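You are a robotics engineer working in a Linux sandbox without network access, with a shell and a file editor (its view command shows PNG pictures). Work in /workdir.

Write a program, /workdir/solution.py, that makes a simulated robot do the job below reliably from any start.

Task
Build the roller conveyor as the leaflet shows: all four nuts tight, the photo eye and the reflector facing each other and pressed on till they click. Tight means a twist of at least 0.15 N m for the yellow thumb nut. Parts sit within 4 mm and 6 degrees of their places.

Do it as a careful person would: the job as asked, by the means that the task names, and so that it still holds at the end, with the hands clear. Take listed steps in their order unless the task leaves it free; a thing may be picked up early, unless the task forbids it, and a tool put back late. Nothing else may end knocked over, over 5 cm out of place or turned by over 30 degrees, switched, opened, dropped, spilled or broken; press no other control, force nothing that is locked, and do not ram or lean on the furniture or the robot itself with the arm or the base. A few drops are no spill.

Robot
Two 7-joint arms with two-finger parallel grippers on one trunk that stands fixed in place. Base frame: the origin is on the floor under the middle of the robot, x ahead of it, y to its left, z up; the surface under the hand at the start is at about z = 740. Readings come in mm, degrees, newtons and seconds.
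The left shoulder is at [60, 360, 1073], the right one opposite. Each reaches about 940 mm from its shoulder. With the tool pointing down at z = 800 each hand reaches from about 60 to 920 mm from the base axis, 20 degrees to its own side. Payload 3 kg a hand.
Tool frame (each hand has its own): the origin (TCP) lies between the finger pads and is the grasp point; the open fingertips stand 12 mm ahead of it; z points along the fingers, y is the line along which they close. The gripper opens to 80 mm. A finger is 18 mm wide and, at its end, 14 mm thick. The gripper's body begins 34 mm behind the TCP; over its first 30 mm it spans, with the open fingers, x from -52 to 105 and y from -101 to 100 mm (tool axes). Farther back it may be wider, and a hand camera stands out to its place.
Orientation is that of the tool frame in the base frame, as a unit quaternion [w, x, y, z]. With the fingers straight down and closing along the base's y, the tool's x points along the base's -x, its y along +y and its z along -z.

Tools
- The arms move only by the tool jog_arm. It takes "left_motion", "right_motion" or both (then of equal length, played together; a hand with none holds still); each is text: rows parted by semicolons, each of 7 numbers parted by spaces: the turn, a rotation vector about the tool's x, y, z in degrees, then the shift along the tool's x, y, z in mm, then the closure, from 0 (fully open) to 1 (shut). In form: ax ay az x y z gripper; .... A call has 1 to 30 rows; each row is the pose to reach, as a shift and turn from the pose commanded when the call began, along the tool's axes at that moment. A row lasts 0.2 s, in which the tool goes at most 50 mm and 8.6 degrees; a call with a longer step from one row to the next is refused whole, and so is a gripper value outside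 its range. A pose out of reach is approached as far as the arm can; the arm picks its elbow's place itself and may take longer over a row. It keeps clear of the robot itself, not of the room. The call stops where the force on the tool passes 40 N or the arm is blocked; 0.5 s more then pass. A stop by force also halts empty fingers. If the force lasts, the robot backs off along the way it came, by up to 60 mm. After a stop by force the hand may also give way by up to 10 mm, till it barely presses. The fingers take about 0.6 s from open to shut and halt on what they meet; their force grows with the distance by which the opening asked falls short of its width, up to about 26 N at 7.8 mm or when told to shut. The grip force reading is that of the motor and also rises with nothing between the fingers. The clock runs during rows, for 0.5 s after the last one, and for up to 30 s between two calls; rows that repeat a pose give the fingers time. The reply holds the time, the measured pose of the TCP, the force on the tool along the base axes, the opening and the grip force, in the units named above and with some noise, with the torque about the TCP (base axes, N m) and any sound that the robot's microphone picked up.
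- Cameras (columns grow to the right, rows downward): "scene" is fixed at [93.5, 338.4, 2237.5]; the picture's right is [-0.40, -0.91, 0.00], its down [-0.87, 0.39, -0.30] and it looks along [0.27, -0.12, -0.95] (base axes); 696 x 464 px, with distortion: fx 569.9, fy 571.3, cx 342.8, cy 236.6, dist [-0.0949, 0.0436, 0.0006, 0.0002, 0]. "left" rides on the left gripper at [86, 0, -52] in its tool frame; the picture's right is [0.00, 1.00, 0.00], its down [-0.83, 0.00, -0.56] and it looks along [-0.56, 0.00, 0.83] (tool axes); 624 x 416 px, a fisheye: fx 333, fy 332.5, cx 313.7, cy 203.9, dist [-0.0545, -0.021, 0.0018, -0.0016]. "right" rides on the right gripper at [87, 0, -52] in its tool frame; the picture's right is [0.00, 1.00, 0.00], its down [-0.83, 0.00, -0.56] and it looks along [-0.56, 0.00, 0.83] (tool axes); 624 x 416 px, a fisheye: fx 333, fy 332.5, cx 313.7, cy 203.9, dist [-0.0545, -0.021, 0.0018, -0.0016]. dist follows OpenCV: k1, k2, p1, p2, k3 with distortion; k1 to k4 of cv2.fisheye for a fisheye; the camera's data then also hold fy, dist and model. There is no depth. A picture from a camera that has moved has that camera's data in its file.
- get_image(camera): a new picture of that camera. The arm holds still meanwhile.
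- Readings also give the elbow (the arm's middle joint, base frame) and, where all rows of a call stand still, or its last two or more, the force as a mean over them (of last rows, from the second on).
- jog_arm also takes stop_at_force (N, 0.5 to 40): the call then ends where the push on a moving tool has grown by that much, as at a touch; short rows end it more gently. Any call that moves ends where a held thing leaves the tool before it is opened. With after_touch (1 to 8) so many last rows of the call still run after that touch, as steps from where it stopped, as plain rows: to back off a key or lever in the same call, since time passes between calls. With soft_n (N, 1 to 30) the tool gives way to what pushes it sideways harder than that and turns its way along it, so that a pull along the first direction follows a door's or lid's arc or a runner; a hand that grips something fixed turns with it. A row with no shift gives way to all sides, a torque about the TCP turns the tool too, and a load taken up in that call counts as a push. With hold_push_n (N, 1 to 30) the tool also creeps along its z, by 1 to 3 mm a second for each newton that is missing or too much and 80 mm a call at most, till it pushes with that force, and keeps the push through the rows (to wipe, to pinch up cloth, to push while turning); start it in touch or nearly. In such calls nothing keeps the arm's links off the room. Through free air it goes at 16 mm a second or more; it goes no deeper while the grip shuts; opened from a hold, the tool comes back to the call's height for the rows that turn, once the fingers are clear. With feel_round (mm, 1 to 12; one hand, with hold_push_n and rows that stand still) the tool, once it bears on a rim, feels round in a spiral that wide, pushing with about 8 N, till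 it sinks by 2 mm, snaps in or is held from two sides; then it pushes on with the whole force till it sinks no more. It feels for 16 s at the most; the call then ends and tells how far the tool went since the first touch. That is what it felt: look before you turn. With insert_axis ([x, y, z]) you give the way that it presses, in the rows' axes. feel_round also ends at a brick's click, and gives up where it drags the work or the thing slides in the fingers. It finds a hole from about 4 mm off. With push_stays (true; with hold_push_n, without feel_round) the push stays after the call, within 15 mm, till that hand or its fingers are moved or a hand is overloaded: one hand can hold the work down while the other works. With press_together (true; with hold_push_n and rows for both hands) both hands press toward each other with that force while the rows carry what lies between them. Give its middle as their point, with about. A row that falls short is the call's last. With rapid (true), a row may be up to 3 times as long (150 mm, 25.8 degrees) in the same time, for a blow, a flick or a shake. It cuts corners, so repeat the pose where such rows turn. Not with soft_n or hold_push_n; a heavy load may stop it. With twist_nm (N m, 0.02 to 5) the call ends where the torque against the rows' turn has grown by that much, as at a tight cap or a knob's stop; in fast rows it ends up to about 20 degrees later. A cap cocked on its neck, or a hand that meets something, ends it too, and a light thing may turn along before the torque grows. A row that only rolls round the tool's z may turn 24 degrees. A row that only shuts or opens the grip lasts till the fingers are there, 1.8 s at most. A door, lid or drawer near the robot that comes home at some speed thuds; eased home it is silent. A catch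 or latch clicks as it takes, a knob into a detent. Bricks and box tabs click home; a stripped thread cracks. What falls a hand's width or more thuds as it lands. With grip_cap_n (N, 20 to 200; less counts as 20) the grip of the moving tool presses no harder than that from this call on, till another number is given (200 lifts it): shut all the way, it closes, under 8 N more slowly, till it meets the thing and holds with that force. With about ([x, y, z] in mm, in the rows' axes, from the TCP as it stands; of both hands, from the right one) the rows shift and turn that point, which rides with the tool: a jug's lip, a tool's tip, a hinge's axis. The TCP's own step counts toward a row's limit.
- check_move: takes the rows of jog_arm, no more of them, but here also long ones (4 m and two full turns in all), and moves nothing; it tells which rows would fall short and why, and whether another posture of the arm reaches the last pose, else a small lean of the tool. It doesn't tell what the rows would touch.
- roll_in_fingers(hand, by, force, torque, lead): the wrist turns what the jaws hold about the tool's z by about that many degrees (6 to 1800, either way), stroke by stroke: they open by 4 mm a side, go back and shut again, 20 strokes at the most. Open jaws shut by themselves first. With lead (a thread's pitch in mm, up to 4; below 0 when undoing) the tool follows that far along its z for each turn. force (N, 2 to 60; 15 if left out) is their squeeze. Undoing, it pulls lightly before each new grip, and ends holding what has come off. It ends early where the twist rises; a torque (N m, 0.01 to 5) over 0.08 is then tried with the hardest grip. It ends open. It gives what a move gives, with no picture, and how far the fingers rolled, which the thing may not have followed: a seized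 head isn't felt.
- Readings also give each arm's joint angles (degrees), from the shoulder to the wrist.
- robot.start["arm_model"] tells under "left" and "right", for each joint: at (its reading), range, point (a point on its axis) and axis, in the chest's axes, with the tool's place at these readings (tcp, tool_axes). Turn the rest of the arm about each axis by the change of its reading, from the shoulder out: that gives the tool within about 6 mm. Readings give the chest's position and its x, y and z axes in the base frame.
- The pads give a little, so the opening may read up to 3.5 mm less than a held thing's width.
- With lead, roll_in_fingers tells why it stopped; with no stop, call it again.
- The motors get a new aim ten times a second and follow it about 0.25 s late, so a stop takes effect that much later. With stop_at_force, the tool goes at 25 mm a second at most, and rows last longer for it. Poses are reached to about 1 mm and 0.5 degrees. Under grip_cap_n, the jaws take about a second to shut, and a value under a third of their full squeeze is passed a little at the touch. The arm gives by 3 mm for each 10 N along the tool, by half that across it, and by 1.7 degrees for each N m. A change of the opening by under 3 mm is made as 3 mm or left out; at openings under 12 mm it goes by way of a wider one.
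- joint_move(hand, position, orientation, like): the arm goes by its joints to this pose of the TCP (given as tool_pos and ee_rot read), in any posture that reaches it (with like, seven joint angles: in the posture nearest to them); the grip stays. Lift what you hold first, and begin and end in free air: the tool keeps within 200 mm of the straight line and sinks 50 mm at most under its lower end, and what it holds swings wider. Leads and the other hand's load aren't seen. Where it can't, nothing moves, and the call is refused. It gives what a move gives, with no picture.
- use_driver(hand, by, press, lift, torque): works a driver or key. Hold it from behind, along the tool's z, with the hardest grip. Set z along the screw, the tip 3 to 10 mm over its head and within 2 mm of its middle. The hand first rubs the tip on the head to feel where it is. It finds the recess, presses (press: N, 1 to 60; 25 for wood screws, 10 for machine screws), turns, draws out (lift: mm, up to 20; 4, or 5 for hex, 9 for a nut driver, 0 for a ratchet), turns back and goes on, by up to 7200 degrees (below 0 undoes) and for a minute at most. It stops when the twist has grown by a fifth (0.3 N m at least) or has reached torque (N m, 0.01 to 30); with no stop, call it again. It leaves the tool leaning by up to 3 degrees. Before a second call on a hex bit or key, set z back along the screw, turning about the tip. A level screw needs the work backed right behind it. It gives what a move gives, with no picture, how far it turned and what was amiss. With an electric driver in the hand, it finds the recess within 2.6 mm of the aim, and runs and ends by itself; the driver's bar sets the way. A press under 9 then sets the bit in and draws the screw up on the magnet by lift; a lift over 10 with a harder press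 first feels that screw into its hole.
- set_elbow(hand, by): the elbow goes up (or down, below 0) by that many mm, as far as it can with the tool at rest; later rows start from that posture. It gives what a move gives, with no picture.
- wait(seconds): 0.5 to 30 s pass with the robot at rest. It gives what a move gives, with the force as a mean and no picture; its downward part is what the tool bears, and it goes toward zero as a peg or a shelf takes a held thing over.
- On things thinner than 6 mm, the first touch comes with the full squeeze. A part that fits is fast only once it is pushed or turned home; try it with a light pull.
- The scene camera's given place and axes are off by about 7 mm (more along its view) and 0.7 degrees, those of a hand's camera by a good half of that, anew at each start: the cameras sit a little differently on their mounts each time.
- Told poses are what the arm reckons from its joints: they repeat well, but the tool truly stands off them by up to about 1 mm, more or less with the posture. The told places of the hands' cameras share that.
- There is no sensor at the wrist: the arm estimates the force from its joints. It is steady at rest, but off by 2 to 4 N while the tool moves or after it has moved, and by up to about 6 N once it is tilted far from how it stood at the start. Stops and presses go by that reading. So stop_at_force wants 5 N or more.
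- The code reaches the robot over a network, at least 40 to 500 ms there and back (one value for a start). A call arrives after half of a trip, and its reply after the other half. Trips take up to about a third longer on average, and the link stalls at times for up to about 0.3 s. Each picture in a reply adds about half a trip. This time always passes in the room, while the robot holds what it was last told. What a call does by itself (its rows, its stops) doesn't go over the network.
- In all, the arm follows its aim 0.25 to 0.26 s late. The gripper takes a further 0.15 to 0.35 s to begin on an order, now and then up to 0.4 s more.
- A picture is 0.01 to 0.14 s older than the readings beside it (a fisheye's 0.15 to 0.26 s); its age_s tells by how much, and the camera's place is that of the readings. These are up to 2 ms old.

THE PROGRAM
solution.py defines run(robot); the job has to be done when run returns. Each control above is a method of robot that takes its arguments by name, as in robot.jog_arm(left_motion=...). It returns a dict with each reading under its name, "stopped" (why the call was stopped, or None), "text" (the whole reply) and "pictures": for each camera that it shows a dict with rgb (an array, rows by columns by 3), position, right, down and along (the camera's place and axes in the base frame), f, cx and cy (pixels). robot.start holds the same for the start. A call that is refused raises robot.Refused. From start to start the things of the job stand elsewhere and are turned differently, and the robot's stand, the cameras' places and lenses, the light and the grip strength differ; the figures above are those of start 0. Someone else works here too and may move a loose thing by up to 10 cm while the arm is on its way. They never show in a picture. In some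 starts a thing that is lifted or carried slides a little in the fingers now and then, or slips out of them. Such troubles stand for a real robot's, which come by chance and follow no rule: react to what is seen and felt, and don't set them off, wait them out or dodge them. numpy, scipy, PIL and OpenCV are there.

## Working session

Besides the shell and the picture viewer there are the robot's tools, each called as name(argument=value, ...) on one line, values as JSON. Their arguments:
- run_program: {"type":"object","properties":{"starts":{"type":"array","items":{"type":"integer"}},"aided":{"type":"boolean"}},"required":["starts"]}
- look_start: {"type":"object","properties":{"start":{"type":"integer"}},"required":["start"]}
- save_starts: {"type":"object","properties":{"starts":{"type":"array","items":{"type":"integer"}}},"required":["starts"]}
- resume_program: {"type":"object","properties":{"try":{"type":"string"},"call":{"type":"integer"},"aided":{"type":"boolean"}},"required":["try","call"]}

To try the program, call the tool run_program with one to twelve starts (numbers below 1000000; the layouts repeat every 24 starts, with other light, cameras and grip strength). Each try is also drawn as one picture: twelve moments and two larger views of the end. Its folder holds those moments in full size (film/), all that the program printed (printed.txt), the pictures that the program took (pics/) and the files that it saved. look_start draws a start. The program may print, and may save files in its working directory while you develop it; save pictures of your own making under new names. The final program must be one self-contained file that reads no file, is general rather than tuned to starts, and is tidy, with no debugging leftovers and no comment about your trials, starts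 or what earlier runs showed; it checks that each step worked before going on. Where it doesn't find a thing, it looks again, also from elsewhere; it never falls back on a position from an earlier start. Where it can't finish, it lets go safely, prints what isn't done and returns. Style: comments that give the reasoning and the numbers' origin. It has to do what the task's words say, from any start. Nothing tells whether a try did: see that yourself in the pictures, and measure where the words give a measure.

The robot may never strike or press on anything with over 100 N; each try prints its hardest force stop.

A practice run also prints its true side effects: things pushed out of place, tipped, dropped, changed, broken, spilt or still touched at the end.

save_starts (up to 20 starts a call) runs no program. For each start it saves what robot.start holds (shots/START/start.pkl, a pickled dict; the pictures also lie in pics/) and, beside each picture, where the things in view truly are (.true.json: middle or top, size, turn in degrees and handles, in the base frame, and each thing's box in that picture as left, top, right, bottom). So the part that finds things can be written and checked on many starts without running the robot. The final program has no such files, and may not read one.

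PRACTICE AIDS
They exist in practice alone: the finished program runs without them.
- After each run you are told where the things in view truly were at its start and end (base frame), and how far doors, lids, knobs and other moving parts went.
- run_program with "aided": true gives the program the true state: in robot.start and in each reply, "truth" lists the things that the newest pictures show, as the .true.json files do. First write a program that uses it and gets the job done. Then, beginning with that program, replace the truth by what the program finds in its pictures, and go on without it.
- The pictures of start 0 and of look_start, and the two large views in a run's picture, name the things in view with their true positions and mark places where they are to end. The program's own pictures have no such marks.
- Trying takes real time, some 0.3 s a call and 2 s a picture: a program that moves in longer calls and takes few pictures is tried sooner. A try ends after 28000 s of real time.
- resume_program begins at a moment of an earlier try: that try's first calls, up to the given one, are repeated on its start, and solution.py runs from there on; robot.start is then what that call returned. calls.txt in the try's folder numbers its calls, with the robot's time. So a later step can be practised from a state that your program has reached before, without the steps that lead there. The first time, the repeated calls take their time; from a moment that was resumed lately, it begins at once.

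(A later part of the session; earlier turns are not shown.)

```bash
cd /workdir; ls -la . src dev; wc -l src/*; cat src/10_geometry.py src/15_sizes.py
```

```text
.:
total 40
drwxr-xr-x  9 agent agent 4096 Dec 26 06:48 .
drwxr-xr-x 22 root  root  4096 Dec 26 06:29 ..
drwxr-xr-x  3 agent agent 4096 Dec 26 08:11 dev
drwxr-xr-x  2 agent agent 4096 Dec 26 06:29 pics
drwxr-xr-x 40 agent agent 4096 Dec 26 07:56 runs
drwxr-xr-x 26 agent agent 4096 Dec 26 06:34 shots
-rw-r--r--  1 agent agent 1859 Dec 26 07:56 solution.py
drwxr-xr-x  2 agent agent 4096 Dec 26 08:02 src
drwxr-xr-x  3 agent agent 4096 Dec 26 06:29 start0
drwxr-xr-x  2 agent agent 4096 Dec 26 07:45 view

dev:
total 21956
drwxr-xr-x 3 agent agent     4096 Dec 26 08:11 .
drwxr-xr-x 9 agent agent     4096 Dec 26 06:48 ..
drwxr-xr-x 2 agent agent     4096 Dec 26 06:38 __pycache__
-rw-r--r-- 1 agent agent     2273 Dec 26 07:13 base.py
-rw-r--r-- 1 agent agent     1287 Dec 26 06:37 c1.py
-rw-r--r-- 1 agent agent     1825 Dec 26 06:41 c2.py
-rw-r--r-- 1 agent agent      404 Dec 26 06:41 cal0.pkl
-rw-r--r-- 1 agent agent    14031 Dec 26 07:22 calib.pkl
-rw-r--r-- 1 agent agent     1946 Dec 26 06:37 calib.py
-rw-r--r-- 1 agent agent     2620 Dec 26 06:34 cam.py
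-rw-r--r-- 1 agent agent     2565 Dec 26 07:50 g1.py
-rw-r--r-- 1 agent agent     3333 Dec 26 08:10 lib.py
-rw-r--r-- 1 agent agent      822 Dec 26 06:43 m1.py
-rw-r--r-- 1 agent agent      386 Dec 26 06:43 m2.py
-rw-r--r-- 1 agent agent      516 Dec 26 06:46 m3.py
-rw-r--r-- 1 agent agent     1126 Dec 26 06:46 m4.py
-rw-r--r-- 1 agent agent     1489 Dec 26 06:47 m5.py
-rw-r--r-- 1 agent agent      688 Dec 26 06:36 mont.py
-rw-r--r-- 1 agent agent     2014 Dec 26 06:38 mv.py
-rw-r--r-- 1 agent agent     2880 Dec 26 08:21 p1.py
-rw-r--r-- 1 agent agent     1652 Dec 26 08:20 p2.py
-rw-r--r-- 1 agent agent   157190 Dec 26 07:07 plates.pkl
-rw-r--r-- 1 agent agent     2101 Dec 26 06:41 reg.py
-rw-r--r-- 1 agent agent      737 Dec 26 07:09 state0.pkl
-rw-r--r-- 1 agent agent      260 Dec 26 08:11 sub.py
-rw-r--r-- 1 agent agent     1578 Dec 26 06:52 survey_prog.py
-rw-r--r-- 1 agent agent      516 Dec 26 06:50 t1.py
-rw-r--r-- 1 agent agent     2742 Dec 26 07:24 t10.py
-rw-r--r-- 1 agent agent      782 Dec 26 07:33 t11.py
-rw-r--r-- 1 agent agent     1181 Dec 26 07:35 t12.py
-rw-r--r-- 1 agent agent     1168 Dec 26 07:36 t13.py
-rw-r--r-- 1 agent agent     1459 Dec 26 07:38 t14.py
-rw-r--r-- 1 agent agent     1285 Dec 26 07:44 t15.py
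-rw-r--r-- 1 agent agent      336 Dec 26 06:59 t2.py
-rw-r--r-- 1 agent agent      446 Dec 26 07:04 t3.py
-rw-r--r-- 1 agent agent      981 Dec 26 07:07 t4.py
-rw-r--r-- 1 agent agent      857 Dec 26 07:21 t5.py
-rw-r--r-- 1 agent agent      500 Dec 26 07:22 t6.py
-rw-r--r-- 1 agent agent     1190 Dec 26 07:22 t7.py
-rw-r--r-- 1 agent agent      427 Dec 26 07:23 t8.py
-rw-r--r-- 1 agent agent      509 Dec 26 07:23 t9.py
-rw-r--r-- 1 agent agent     1026 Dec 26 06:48 tk.py
-rw-r--r-- 1 agent agent      991 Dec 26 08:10 top.py
-rw-r--r-- 1 agent agent      289 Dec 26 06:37 truth.py
-rw-r--r-- 1 agent agent      373 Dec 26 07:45 v1.py
-rw-r--r-- 1 agent agent 18117033 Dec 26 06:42 views0.pkl
-rw-r--r-- 1 agent agent  3927362 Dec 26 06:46 views1.pkl
-rw-r--r-- 1 agent agent    79864 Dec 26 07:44 worlds.pkl

src:
total 96
drwxr-xr-x 2 agent agent  4096 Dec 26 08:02 .
drwxr-xr-x 9 agent agent  4096 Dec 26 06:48 ..
-rw-r--r-- 1 agent agent  1799 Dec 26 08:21 10_geometry.py
-rw-r--r-- 1 agent agent   968 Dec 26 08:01 15_sizes.py
-rw-r--r-- 1 agent agent  5390 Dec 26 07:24 20_camera.py
-rw-r--r-- 1 agent agent  5177 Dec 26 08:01 25_solids.py
-rw-r--r-- 1 agent agent  4074 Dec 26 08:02 30_kin.py
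-rw-r--r-- 1 agent agent  4060 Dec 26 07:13 35_arm.py
-rw-r--r-- 1 agent agent  6019 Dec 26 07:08 40_plate.py
-rw-r--r-- 1 agent agent 10480 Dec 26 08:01 45_shapes.py
-rw-r--r-- 1 agent agent  6316 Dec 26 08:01 50_parts.py
-rw-r--r-- 1 agent agent  8208 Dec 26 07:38 55_search.py
-rw-r--r-- 1 agent agent 14502 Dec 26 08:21 60_planner.py
   75 src/10_geometry.py
   13 src/15_sizes.py
  113 src/20_camera.py
  106 src/25_solids.py
   68 src/30_kin.py
   85 src/35_arm.py
  118 src/40_plate.py
  184 src/45_shapes.py
  115 src/50_parts.py
  146 src/55_search.py
  255 src/60_planner.py
 1278 total
from collections import namedtuple
from functools import cache, cached_property
from itertools import product

import numpy as np
import cv2
from scipy import ndimage
from scipy.optimize import least_squares
from scipy.spatial.transform import Rotation

X, Y, Z = np.eye(3)


def rot(axis, degrees):
    return Rotation.from_rotvec(np.asarray(axis, float) * np.radians(degrees)).as_matrix()


def turn_vector(R):
    return np.degrees(Rotation.from_matrix(R).as_rotvec())


def pose(p=(0, 0, 0), R=None):
    T = np.eye(4)
    T[:3, 3] = p
    if R is not None:
        T[:3, :3] = R
    return T


def nudge(v):
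    """The pose of a shift v[:3] (mm) with a rotation vector v[3:] (degrees)."""
    return pose(v[:3], rot(v[3:6], 1))


def inv(T):
    return pose(-T[:3, :3].T @ T[:3, 3], T[:3, :3].T)


def apply(T, points):
    return np.asarray(points, float) @ T[:3, :3].T + T[:3, 3]


def shifted(T, d):
    return pose(T[:3, 3] + d, T[:3, :3])


def heading(v):
    return np.degrees(np.arctan2(v[1], v[0]))


def wrap(degrees, period=360):
    return (degrees + period / 2) % period - period / 2


def norm(v):
    return np.linalg.norm(v, axis=-1)


def hand_down(yaw=0.0, pitch=0.0):
    """Fingers down with the camera looking toward `yaw`; `pitch` swings the fingers that way too."""
    return rot(Z, yaw) @ rot(Y, -pitch) @ np.diag([-1.0, 1.0, -1.0])


def lean(T):
    """How many degrees the fingers of a hand pose (or of many) are off straight down."""
    return np.degrees(np.arccos(np.clip(-T[..., 2, 2], -1, 1)))


def level_frame(T):
    """Upright axes at a thing, with x along whichever of its own axes lies flattest."""
    return pose(T[:3, 3], rot(Z, heading(T[:3, 0] if abs(T[2, 0]) < 0.8 else T[:3, 2])))


def unit(v):
    return v / np.maximum(norm(v), 1e-9)[..., None]
BENCH = 740.0           # height of the bench top, as the task gives it

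# The frame, measured from close pictures. Its origin is the middle of the plate's hole grid,
# x runs across the conveyor (away from the robot), y along it (to the left), z up.
PITCH = 12.7                                    # the plate has 15 x 28 square holes at half an inch
HOLE_X, HOLE_Y = (np.arange(15) - 7) * PITCH, (np.arange(28) - 13.5) * PITCH
PLATE_LEVEL = 11.3                              # of the holes above the bench
BAR_X, BAR_TOP, AXLE = 52.0, 58.7, 50.7         # the two side bars, 12 thick, and the rollers' height
SLOT_Y = 150.0 - 38.0 * np.arange(8)            # roller slots, from the left
STOP_Y, STOP_SEAT = -150.0, 36.6                # the end stop's slot, and its underside when seated
STUD_Y, STUD_TOP = (131.0, -97.0), 81.2
POST_X, POST_Y, POST_SEAT, POST_TOP = 85.0, -40.0, 64.7, 73.0
LEAFLET_LEAN = 28.3                             # degrees back from upright
```

```bash
cd /workdir; cat src/20_camera.py src/25_solids.py src/30_kin.py
```

```text
class View:
    """A picture with its lens; T carries the camera's axes (right, down, along) into the base frame."""

    def __init__(self, picture):
        self.rgb = np.ascontiguousarray(picture["rgb"][..., :3])
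        u, _, vt = np.linalg.svd(np.array([picture[k] for k in ("right", "down", "along")], float).T)
        self.told = pose(picture["position"], u @ vt)
        self.T = self.told.copy()
        self.focal = np.array([picture["f"], picture.get("fy", picture["f"])], float)
        self.centre = np.array([picture["cx"], picture["cy"]], float)
        self.dist = np.array(picture["dist"], float)
        self.size = np.array(self.rgb.shape[1::-1])
        self.tool, self.opening = np.eye(4), 80.0       # the hand's pose and opening tell what it hides
        self.bench = None

    @cached_property
    def tint(self):
        return tints(self.rgb, self.bench)

    @cached_property
    def smooth(self):
        return cv2.GaussianBlur(self.rgb.astype(np.float32), (0, 0), 0.6)

    @property
    def eye(self):
        return self.T[:3, 3]

    def bend(self, angle):
        k, a2 = self.dist, angle * angle
        return 1 + a2 * (k[0] + a2 * (k[1] + a2 * (k[2] + a2 * k[3])))

    def project(self, points, T=None):
        T = self.T if T is None else T
        q = (np.asarray(points, float) - T[:3, 3]) @ T[:3, :3]
        r = np.maximum(np.hypot(q[..., 0], q[..., 1]), 1e-9)
        angle = np.arctan2(r, q[..., 2])
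        inside = np.minimum(angle, 1.2)             # the lens polynomial folds back farther out
        scale = (inside * self.bend(inside) + angle - inside) / r
        return q[..., :2] * scale[..., None] * self.focal + self.centre

    def rays(self, uv):
        d = (np.asarray(uv, float) - self.centre) / self.focal
        r = np.maximum(norm(d), 1e-9)
        angle = r
        for _ in range(12):
            angle = r / self.bend(np.minimum(angle, 1.2))
        q = np.concatenate([d * (np.sin(angle) / r)[..., None], np.cos(angle)[..., None]], -1)
        return q @ self.T[:3, :3].T

    def on_level(self, uv, z):
        d = self.rays(uv)
        return self.eye + d * ((z - self.eye[2]) / np.minimum(d[..., 2], -1e-6))[..., None]

    def inside(self, uv, margin=3):
        """Within the picture and within the lens's bright circle, which ends at about 0.98 rad."""
        return ((uv >= margin) & (uv <= self.size - 1 - margin)).all(-1) & (norm((uv - self.centre) / self.focal) < 0.93)

    def sees(self, points, screens=None):
        """Whether each point is in the picture, and behind neither the hand nor one of the boxes `screens`."""
        seen = self.inside(self.project(points))
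        screens = hand_screens(self.opening).moved(self.tool) + (screens or Boxes())
        seen[seen] = ~screens.hide(self.eye, points[seen])
        return seen

    def sample(self, image, uv, smooth=cv2.INTER_LINEAR):
        flat = uv.astype(np.float32).reshape(-1, uv.shape[-2], 2)
        out = cv2.remap(image, flat[..., 0], flat[..., 1], smooth, borderMode=cv2.BORDER_CONSTANT)
        return out.reshape(uv.shape[:-1] + image.shape[2:])


def sheet(T, xs, ys):
    """The points (x, y, 0) of the frame T as a raster: rows go with x, columns with y."""
    return T[:3, 3] + np.asarray(xs)[:, None, None] * T[:3, 0] + np.asarray(ys)[None, :, None] * T[:3, 1]


ANY, BENCH_BLUE, BLUE, GREY, WHITE, BLACK, YELLOW, RED, ORANGE, WOOD = range(10)


def shades(rgb):
    """Log red over green, log blue over green and log green: the first two don't change with the light."""
    r, g, b = np.log(cv2.GaussianBlur(rgb.astype(np.float32), (0, 0), 0.7) + 1).transpose(2, 0, 1)
    return np.stack([r - g, b - g, g], -1)


def bench_shade(views, plate):
    """How the bench looks to one camera: the median over the open ground at both ends of the plate."""
    ground = sheet(shifted(plate, -PLATE_LEVEL * Z), np.arange(-240, 90, 6.0), np.r_[-480:-200:6.0, 200:480:6.0])
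    found = [v.sample(shades(v.rgb), v.project(ground))[v.sees(ground)] for v in views]
    return np.median(np.vstack(found), 0)


def tints(rgb, bench):
    """For each pixel, how much it looks like each of the colours above, from 0 to 1.

    The bench is the reference for the camera's colour cast and exposure. The bounds lie midway
    between the colours that the parts show against it; a grey is 0.19 redder and 0.18 less blue."""
    shade = shades(rgb) - bench.astype(np.float32)
    on_bench = (np.abs(shade[..., :2]) < 0.07).all(-1) & (shade[..., 2] > -1.2)
    light = shade[..., 2] - (np.median(shade[on_bench, 2]) if on_bench.sum() > 3000 else 0)
    redness = shade[..., 0] - 0.19
    warmth = redness - shade[..., 1] - 0.18
    hue = redness / np.maximum(warmth, 0.2)

    def above(value, bound, blur):
        return np.clip(0.5 + (value - bound) / blur, 0, 1)

    plain = above(warmth, -0.18, 0.16) * above(-warmth, -0.3, 0.2)
    warm = above(warmth, 0.45, 0.3)
    amber = above(hue, 0.25, 0.1) * above(-hue, -0.68, 0.15)
    return [0 * light, above(-warmth, 0.18, 0.16) * above(warmth, -0.68, 0.25), above(-warmth, 0.68, 0.25),
            plain * above(light, -0.55, 0.3) * above(-light, -0.68, 0.2), plain * above(light, 0.35, 0.3),
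            plain * above(-light, 0.1, 0.4), warm * above(-hue, -0.25, 0.1), warm * above(hue, 0.68, 0.15),
            amber * above(redness, 0.52, 0.12), amber * warm * above(-redness, -0.52, 0.12)]
class Boxes:
    """A set of boxes, each a pose and three half sizes: what a hand may hit and what hides things."""

    def __init__(self, items=()):
        self.items = list(items)

    def __add__(self, other):
        return Boxes(self.items + other.items)

    @cached_property
    def arrays(self):
        return np.array([B for B, _ in self.items]).reshape(-1, 4, 4), np.array([h for _, h in self.items]).reshape(-1, 3)

    def moved(self, T):
        return Boxes((T @ B, half) for B, half in self.items)

    def near(self, point, reach):
        B, half = self.arrays
        outside = np.abs(np.einsum("kj,kji->ki", point - B[:, :3, 3], B[:, :3, :3])) - half
        return Boxes(item for item, d in zip(self.items, norm(np.maximum(outside, 0))) if d < reach)

    def gap(self, points):
        """The distance from each point to the nearest box, below zero inside one."""
        nearest = np.full(points.shape[:-1], 1e3, np.float32)
        for B, half in self.items:
            d = np.abs((points - B[:3, 3]) @ B[:3, :3]) - half
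            nearest = np.minimum(nearest, norm(np.maximum(d, 0)) + np.minimum(d.max(-1), 0))
        return nearest

    def clearance(self, poses, obstacles, enough=20.0):
        """How far these boxes keep from the obstacles at each of the poses, by separating axes."""
        least = np.full(len(poses), enough)
        if not len(poses):
            return least
        A, mine = self.arrays
        A = poses[:, None] @ A
        middle = A[..., :3, 3].mean((0, 1))
        for B, half in obstacles.near(middle, (norm(A[..., :3, 3] - middle) + norm(mine)).max() + enough).items:
            t = (A[..., :3, 3] - B[:3, 3]) @ B[:3, :3]
            n, m = np.nonzero(norm(np.maximum(np.abs(t) - half, 0)) - norm(mine) < least[:, None])
            R = A[n, m, :3, :3].transpose(0, 2, 1) @ B[:3, :3]
            axes = np.concatenate([np.broadcast_to(np.eye(3), R.shape), R] + [np.cross(e, R) for e in (X, Y, Z)], 1)
            apart = (np.abs(axes @ t[n, m, :, None]) - np.abs(axes @ R.transpose(0, 2, 1)) @ mine[m, :, None])[..., 0]
            apart = (apart - np.abs(axes) @ half - 1e-3) / (norm(axes) + 1e-6)
            np.minimum.at(least, n, apart.max(1))
        return least

    def hide(self, eye, points, grow=0.0):
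        """Whether the line of sight to each point passes through a box."""
        rays = (points - eye).reshape(-1, 3)
        directions, hidden = unit(rays), np.zeros(len(rays), bool)
        for B, half in self.items:
            middle, radius = B[:3, 3] - eye, norm(half + grow)
            toward = np.flatnonzero(directions @ middle > np.sqrt(norm(middle) ** 2 - radius ** 2)
                                    if norm(middle) > radius else ~hidden)
            if len(toward):
                start, step = -middle @ B[:3, :3], rays[toward] @ B[:3, :3] + 1e-9
                a, b = (-half - grow - start) / step, (half + grow - start) / step
                enter, leave = np.minimum(a, b).max(-1), np.maximum(a, b).min(-1)
                hidden[toward] |= (enter < leave) & (leave > 0) & (enter < 1)
        return hidden.reshape(points.shape[:-1])


def box(xs, ys, zs):
    spans = np.array([xs, ys, zs], float)
    return pose(spans.mean(1)), np.abs(spans[:, 1] - spans[:, 0]) / 2


def frame_boxes():
    items = [box((-95.5, 95.5), (-178, 178), (-PLATE_LEVEL, 0.5))]
    for s in (-1, 1):
        items.append(box((46 * s, 58 * s), (-166, 166), (28.7, BAR_TOP)))
        items.append(box((79 * s, 91 * s), (POST_Y - 8, POST_Y + 8), (0, POST_TOP)))
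        items += [box((49 * s, 55 * s), (y - 3, y + 3), (BAR_TOP, STUD_TOP)) for y in STUD_Y]
        items += [box((47 * s, 57 * s), (y - 5, y + 5), (0, 28.7)) for y in (-152, 0, 152)]
    return Boxes(items)


def leaflet_boxes(T):
    """The sheet, and behind it the prop that it leans on."""
    prop = Boxes([box((20, 195), (-211, 211), (0, 35)), box((110, 195), (-211, 211), (0, 205))])
    return Boxes([box((0, 3), (-211, 211), (0, 297))]).moved(T) + prop.moved(T @ pose(R=rot(Y, -LEAFLET_LEAN)))


def hand_boxes(opening):
    """The hand in its tool frame. The pads are exact; body, camera and wrist carry 2 to 5 mm of margin."""
    items = [box((-23, 23), (-103, 103), (-52, -32)), box((-34, 34), (-103, 103), (-107, -50)),
             box((-55, -20), (-20, 20), (-80, -39)), box((20, 111), (-18, 18), (-82, -41)),
             box((-48, 48), (-48, 48), (-215, -105))]
    for s in (-1, 1):
        y = opening / 2
        items += [box((-9, 9), (s * y, s * (y + 14)), (-7, 12)),
                  box((-11, 11), (s * y, s * (y + 18)), (-13, -7)),
                  box((-11, 11), (s * y, s * (y + 27)), (-34, -13))]
    return Boxes(items)


def hand_screens(opening):
    """The fingers and the hand's body as its own camera sees them, a little enlarged."""
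    items = [box((-25, 25), (-105, 105), (-110, -32))]
    for s in (-1, 1):
        y = opening / 2
        items += [box((-10.5, 10.5), (s * (y - 0.5), s * (y + 16)), (-9, 13.5)),
                  box((-12, 12), (s * (y + 4), s * (y + 23)), (-20, -7)),
                  box((-12, 12), (s * (y - 2), s * (y + 30)), (-34, -20))]
    return Boxes(items)
class Kinematics:
    """The arm's chain as robot.start describes it, for choosing postures and foreseeing reach."""

    def __init__(self, model, chest):
        self.at = np.array(model["at"], float)
        self.low, self.high = np.array(model["range"], float).T
        self.axis = np.array(model["axis"], float) @ chest[:3, :3].T
        self.axis /= norm(self.axis)[:, None]
        self.point = apply(chest, model["point"])
        u, _, vt = np.linalg.svd(np.array(model["tool_axes"], float).T)
        self.tool = chest @ pose(model["tcp"], u @ vt)
        self.shoulder = self.point[0]
        self.sense = np.sign(self.axis[0, 2])       # the left arm counts its turns mirrored
        self.cross = np.array([np.cross(np.eye(3), a) for a in self.axis])

    def forward(self, q):
        """For postures (n, 7): the tool's place and axes, and each joint's point and axis."""
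        angle = np.radians(q - self.at)
        R, t = np.tile(np.eye(3), (len(q), 1, 1)), np.zeros((len(q), 3))
        points, axes = [], []
        for j, K in enumerate(self.cross):
            points.append(R @ self.point[j] + t)
            axes.append(R @ self.axis[j])
            a = angle[:, j, None, None]
            R = R @ (np.eye(3) + np.sin(a) * K + (1 - np.cos(a)) * (K @ K))
            t = points[-1] - R @ self.point[j]
        return R @ self.tool[:3, 3] + t, R @ self.tool[:3, :3], np.stack(points, 1), np.stack(axes, 1)

    def solve(self, T, seed=None):
        """Postures for the poses T (n, 4, 4) with the elbow upright, and whether each is reached."""
        p, R = T[:, :3, 3], T[:, :3, :3]
        if seed is None:
            out = p - self.shoulder
            azimuth = np.degrees(np.arctan2(out[:, 1], out[:, 0]))
            yaw = np.degrees(np.arctan2(-R[:, 0, 1], R[:, 1, 1]))
            middle = (self.low[6] + self.high[6]) / 2
            q = np.tile([0.0, 20, 0, 120, 0, 45, 0], (len(T), 1))
            q[:, 0] = self.sense * azimuth
            q[:, 6] = middle + wrap(self.sense * (azimuth - yaw) - middle)
        else:
            q = np.tile(np.asarray(seed, float), (len(T), 1))
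        low, high = self.low + 4, self.high - 4
        high[3] -= 4                                # a folded forearm would meet the upper arm
        low[3] += 22                                # a straight elbow leaves no reach to correct with
        for step in range(40):
            tp, tR, points, axes = self.forward(q)
            error = np.hstack([(p - tp) / 300, Rotation.from_matrix(R @ tR.transpose(0, 2, 1)).as_rotvec()])
            J = np.concatenate([np.cross(axes, tp[:, None] - points) / 300, axes], 2).transpose(0, 2, 1)
            # The spare freedom keeps joint 3 near zero, which holds the elbow over the arm, off the walls.
            weight = np.array([0, 0, 0.06, 0, 0.015, 0, 0]) * (1 if step < 30 else 0.05)
            H = J.transpose(0, 2, 1) @ J + np.diag(weight ** 2 + 1e-3)
            g = np.einsum("nij,ni->nj", J, error) - weight ** 2 * np.radians(q)
            pinned = ((q <= low) & (g < 0)) | ((q >= high) & (g > 0))
            H += pinned[:, :, None] * np.eye(7) * 1e3
            dq = np.degrees(np.linalg.solve(H, g[..., None])[..., 0])
            q = np.clip(q + dq * np.minimum(1, 20 / np.maximum(np.abs(dq).max(1, keepdims=True), 1e-9)), low, high)
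        return q, norm(error) < 0.004

    def strain(self, q):
        """A cost for postures near a limit or with a twisted wrist, where the robot swings the elbow far out."""
        slack = np.minimum(q - self.low - 22 * (np.arange(7) == 3), self.high - q)
        return ((np.maximum(30 - slack, 0) / 20) ** 2).sum(1) + (q[:, 2] / 25) ** 2 + (q[:, 4] / 60) ** 2

    def gap(self, q, obstacles):
        """How far the forearm and the wrist, as balls of 65 mm radius, keep from the obstacles."""
        p, R, points, _ = self.forward(q)
        forearm = points[:, 3, None] + np.linspace(0, 1, 6)[:, None] * (points[:, 4] - points[:, 3])[:, None]
        return obstacles.gap(np.concatenate([forearm, (p - 215 * R[..., 2])[:, None]], 1)).min(1) - 65
```

```bash
cd /workdir; cat src/35_arm.py src/40_plate.py
```

```text
class Setback(Exception):
    """A step did not go as planned; a fresh look and another try may mend it."""


class Arm:
    """One arm with its hand and camera. Poses are in the base frame, less this arm's own bias."""

    def __init__(self, robot, side):
        start = robot.start
        self.robot, self.side = robot, side
        self.kin = Kinematics(start["arm_model"][side], pose(start["chest position"], np.array(start["chest axes"]).T))
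        self.bias = np.zeros(3)
        self.closure = 0.0
        self.read(start)
        self.aim = self.T.copy()        # the commanded pose, from which the robot counts its rows
        self.told_mount = inv(self.T) @ View(start["pictures"][side]).told
        self.mount = self.told_mount.copy()

    def read(self, reply):
        w, x, y, z = reply[self.side + "_ee_rot"]
        self.T = pose(np.add(reply[self.side + "_tool_pos"], self.bias), Rotation.from_quat([x, y, z, w]).as_matrix())
        self.q = np.array(reply[self.side + "_joint angles"], float)
        self.force = np.array(reply[self.side + "_ft_force"], float)
        self.width = float(reply[self.side + "_width"])
        self.reply = reply
        return reply["stopped"]

    def play(self, rows, **options):
        text = "; ".join(" ".join(f"{v:.3f}" for v in row) for row in rows)
        return self.read(self.robot.jog_arm(**{self.side + "_motion": text}, **options))

    def glide(self, T, speed=100.0, **options):
        """A straight move at `speed` mm/s, where a degree counts as 4 mm; returns why it stopped, if it did."""
        while True:
            step = inv(self.aim) @ T
            whole = np.r_[turn_vector(step[:3, :3]), step[:3, 3]]
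            n = int(max(norm(whole[3:]), 4 * norm(whole[:3])) / (0.2 * speed)) + 1
            rows = [np.r_[whole * k / n, self.closure] for k in range(1, min(n, 30) + 1)]
            stopped = self.play(rows, **options)
            self.aim = self.aim @ nudge(np.r_[rows[-1][3:6], rows[-1][:3]])
            if stopped:
                self.resync()
            if stopped or n <= 30:
                return stopped

    def resync(self):
        """After a call that ended where it chose, the robot counts its rows from about where it stands."""
        turned = norm(turn_vector(self.T[:3, :3] @ self.aim[:3, :3].T)) > 1
        self.aim = pose(self.T[:3, 3], (self.T if turned else self.aim)[:3, :3])

    def move(self, T, speed=100.0, **options):
        stopped = self.glide(T, speed, **options)
        if stopped:
            raise Setback(f"the {self.side} arm was stopped: {stopped}")

    def settle(self, T, reach=0.3, lean=0.3):
        """Goes to T and takes out the error of some tenths of a mm and a degree that each move leaves."""
        self.move(T, 50)
        for _ in range(6):
            shift, turn = T[:3, 3] - self.T[:3, 3], turn_vector(T[:3, :3] @ self.T[:3, :3].T)
            if norm(shift) < reach and norm(turn) < lean:
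                break
            self.move(pose(self.aim[:3, 3] + 0.8 * shift * (norm(shift) >= reach),
                           rot(turn, 0.8 * (norm(turn) >= lean)) @ self.aim[:3, :3]), 50)

    def swing(self, T, q):
        """Through free air by the joints, into the posture q."""
        x, y, z, w = Rotation.from_matrix(T[:3, :3]).as_quat()
        stopped = self.read(self.robot.joint_move(hand=self.side, position=(T[:3, 3] - self.bias).tolist(),
                                                  orientation=[w, x, y, z], like=np.asarray(q).tolist()))
        self.aim = T.copy()
        if stopped:
            self.resync()
            raise Setback(f"the {self.side} arm was stopped: {stopped}")

    def fingers(self, opening):
        self.closure = 1 - opening / 80
        self.play([np.r_[np.zeros(6), self.closure]] * 2)

    def look(self):
        view = View(self.robot.get_image(camera=self.side)["pictures"][self.side])
        view.tool = shifted(view.told @ inv(self.told_mount), self.bias)
        view.T = view.tool @ self.mount
        view.opening = self.width
        return view
def darkness(grey, size):
    """How much darker than its surroundings each spot narrower than `size` pixels is, from 0 to 1."""
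    around = cv2.morphologyEx(grey, cv2.MORPH_CLOSE, np.ones((size, size), np.uint8))
    return np.clip(1 - grey / np.maximum(around, 25), 0, 1)


def find_plate(view):
    """The plate's pose by sliding its hole pattern over a top view, and the share of holes that fit."""
    xs, ys = np.arange(-330.0, 330), np.arange(-480.0, 480)
    grey = view.rgb.astype(np.float32).mean(2)

    def holes_on(frame):
        uv = view.project(sheet(frame, xs, ys))
        return (np.minimum(darkness(view.sample(grey, uv), 9), 0.4) * view.inside(uv)).astype(np.float32)

    # The grid's spectrum gives its turn and its apparent pitch, and so the plate's distance.
    frame = pose((630, 0, BENCH + PLATE_LEVEL))
    spectrum = np.abs(np.fft.fft2(holes_on(frame), (2048, 2048)))
    yaw, scale = np.meshgrid(np.arange(-40, 40, 0.1), np.arange(0.9, 1.1, 0.002))
    wave = 2048 / (PITCH * scale) * np.exp(1j * np.radians(yaw))
    power = np.prod([ndimage.map_coordinates(spectrum, [w.real, w.imag], order=1, mode="grid-wrap")
                     for w in (wave, wave * 1j)], 0)
    k = power.argmax()
    level = view.eye[2] + (frame[2, 3] - view.eye[2]) / scale.flat[k]
    frame = pose((630, 0, level), rot(Z, yaw.flat[k]))
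    pattern = np.zeros((221, 385), np.float32)
    for x in HOLE_X:
        pattern[int(round(110 + x)), np.round(192 + HOLE_Y).astype(int)] = 1
    # A hole is darker than the sheet half a pitch beside it; shadows and edges cancel out this way.
    pattern = cv2.GaussianBlur(pattern - np.roll(pattern, (6, 6), (0, 1)), (0, 0), 1.0)
    score = cv2.matchTemplate(holes_on(frame), pattern, cv2.TM_CCORR)
    i, j = np.unravel_index(score.argmax(), score.shape)
    plate = register(view, frame @ pose((xs[i + 110], ys[j + 192], 0)))[0]
    if plate is None:
        return None, 0.0
    # The grid repeats, so the match may be whole holes off. The right shift is the one in which
    # holes show just where the bars would not hide them.
    spots = sheet(plate, (np.arange(23) - 11) * PITCH, (np.arange(36) - 17.5) * PITCH)
    middle = view.sample(grey, view.project(spots))
    beside = [view.sample(grey, view.project(spots + plate[:3, :2] @ d)) for d in ((6, 0), (-6, 0), (0, 6), (0, -6))]
    hole = (middle < 0.8 * np.min(beside, 0)) * 2.0 - 1
    hole *= view.inside(view.project(spots))
    choices = []
    for i in range(9):
        for j in range(9):
            T = plate @ pose(((i - 4) * PITCH, (j - 4) * PITCH, 0))
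            seen = ~frame_boxes().moved(T).hide(view.eye, spots[i:i + 15, j:j + 28] + 2 * Z)
            choices.append(((hole[i:i + 15, j:j + 28] * seen).sum() / 420, T))
    score, plate = max(choices, key=lambda c: c[0])
    find_plate.margin = score - sorted(c[0] for c in choices)[-2]
    return plate, score


def register(view, plate):
    """Where the plate is in this view, to about 0.1 mm, given its pose within a third of a pitch.

    Returns the pose and the number of holes it rests on, or (None, 0)."""
    cell = 25
    steps = (np.arange(cell) - cell // 2) * PITCH / cell
    xs, ys = (HOLE_X[:, None] + steps).ravel(), (HOLE_Y[:, None] + steps).ravel()
    holes = sheet(np.eye(4), HOLE_X, HOLE_Y).reshape(-1, 3)
    grey = view.rgb.astype(np.float32).mean(2)
    u, v = np.meshgrid(steps, steps, indexing="ij")
    border = np.maximum(np.abs(u), np.abs(v)) > 4.6

    def cells(image):
        return image.reshape(15, cell, 28, cell).transpose(0, 2, 1, 3).reshape(-1, cell, cell)

    change = np.zeros(6)
    for attempt in range(4):
        T = plate @ nudge(change)
        uv = view.project(sheet(T, xs, ys))
        top = view.sample(grey, uv)
        seen = cells(view.inside(uv)).all((1, 2))
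        if seen.sum() < 20:
            return None, 0
        if attempt == 0:
            mean = cells(darkness(top, 17))[seen].mean(0)
            change[:2] = [np.angle((mean * np.exp(2j * np.pi * w / PITCH)).sum()) * PITCH / (2 * np.pi) for w in (u, v)]
            continue
        patch = cells(top)
        bright = np.maximum(np.median(patch[:, border], 1), 20)[:, None, None]
        dark = 1 - patch / bright
        weight = np.clip(dark - 0.2, 0, 0.4) * ~border
        total = weight.sum((1, 2)) + 1e-6
        du, dv = (weight * u).sum((1, 2)) / total, (weight * v).sum((1, 2)) / total
        area = total / 0.4 * (PITCH / cell) ** 2
        # Only whole holes on a clean piece of sheet count: a half hidden one would seem displaced.
        good = seen & (area > 9) & (area < 34) & (np.percentile(np.abs(dark[:, border]), 96, 1) < 0.22)
        if good.sum() < 14:
            return None, 0
        found = view.project(apply(T, holes + np.c_[du, dv, 0 * du]))[good]

        def error(c):
            # The weak pull toward the given pose only matters where few holes are seen.
            return np.r_[(view.project(apply(plate @ nudge(c), holes[good])) - found).ravel(), c[:3] / 15, c[3:] / 1.5]

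        fit = least_squares(error, change, loss="cauchy", f_scale=0.4)
        change = fit.x
        count = int((norm(fit.fun[:-6].reshape(-1, 2)) < 0.6).sum())
    return (plate @ nudge(change), count) if count >= 14 else (None, 0)


def fit_mount(sightings):
    """The plate's pose and the camera's error on its mount, from (camera pose, plate as it seemed) pairs.

    The scales are the scatter of single sightings and, for the mount, what the task says of it."""
    def plate(x):
        return pose(x[:3], rot(Z, x[3]))

    def error(x):
        misses = [inv(plate(x)) @ T @ nudge(x[4:]) @ inv(T) @ seen for T, seen in sightings]
        misses = [np.r_[M[:3, 3] / 0.3, turn_vector(M[:3, :3]) / 0.1] for M in misses]
        return np.r_[np.ravel(misses), (x[2] - BENCH - PLATE_LEVEL) / 2, x[4:] / [3, 3, 7, 0.3, 0.3, 0.3]]

    first = sightings[0][1]
    x = least_squares(error, np.r_[first[:3, 3], heading(first[:3, 0]), np.zeros(6)], loss="soft_l1").x
    return plate(x), nudge(x[4:])
```

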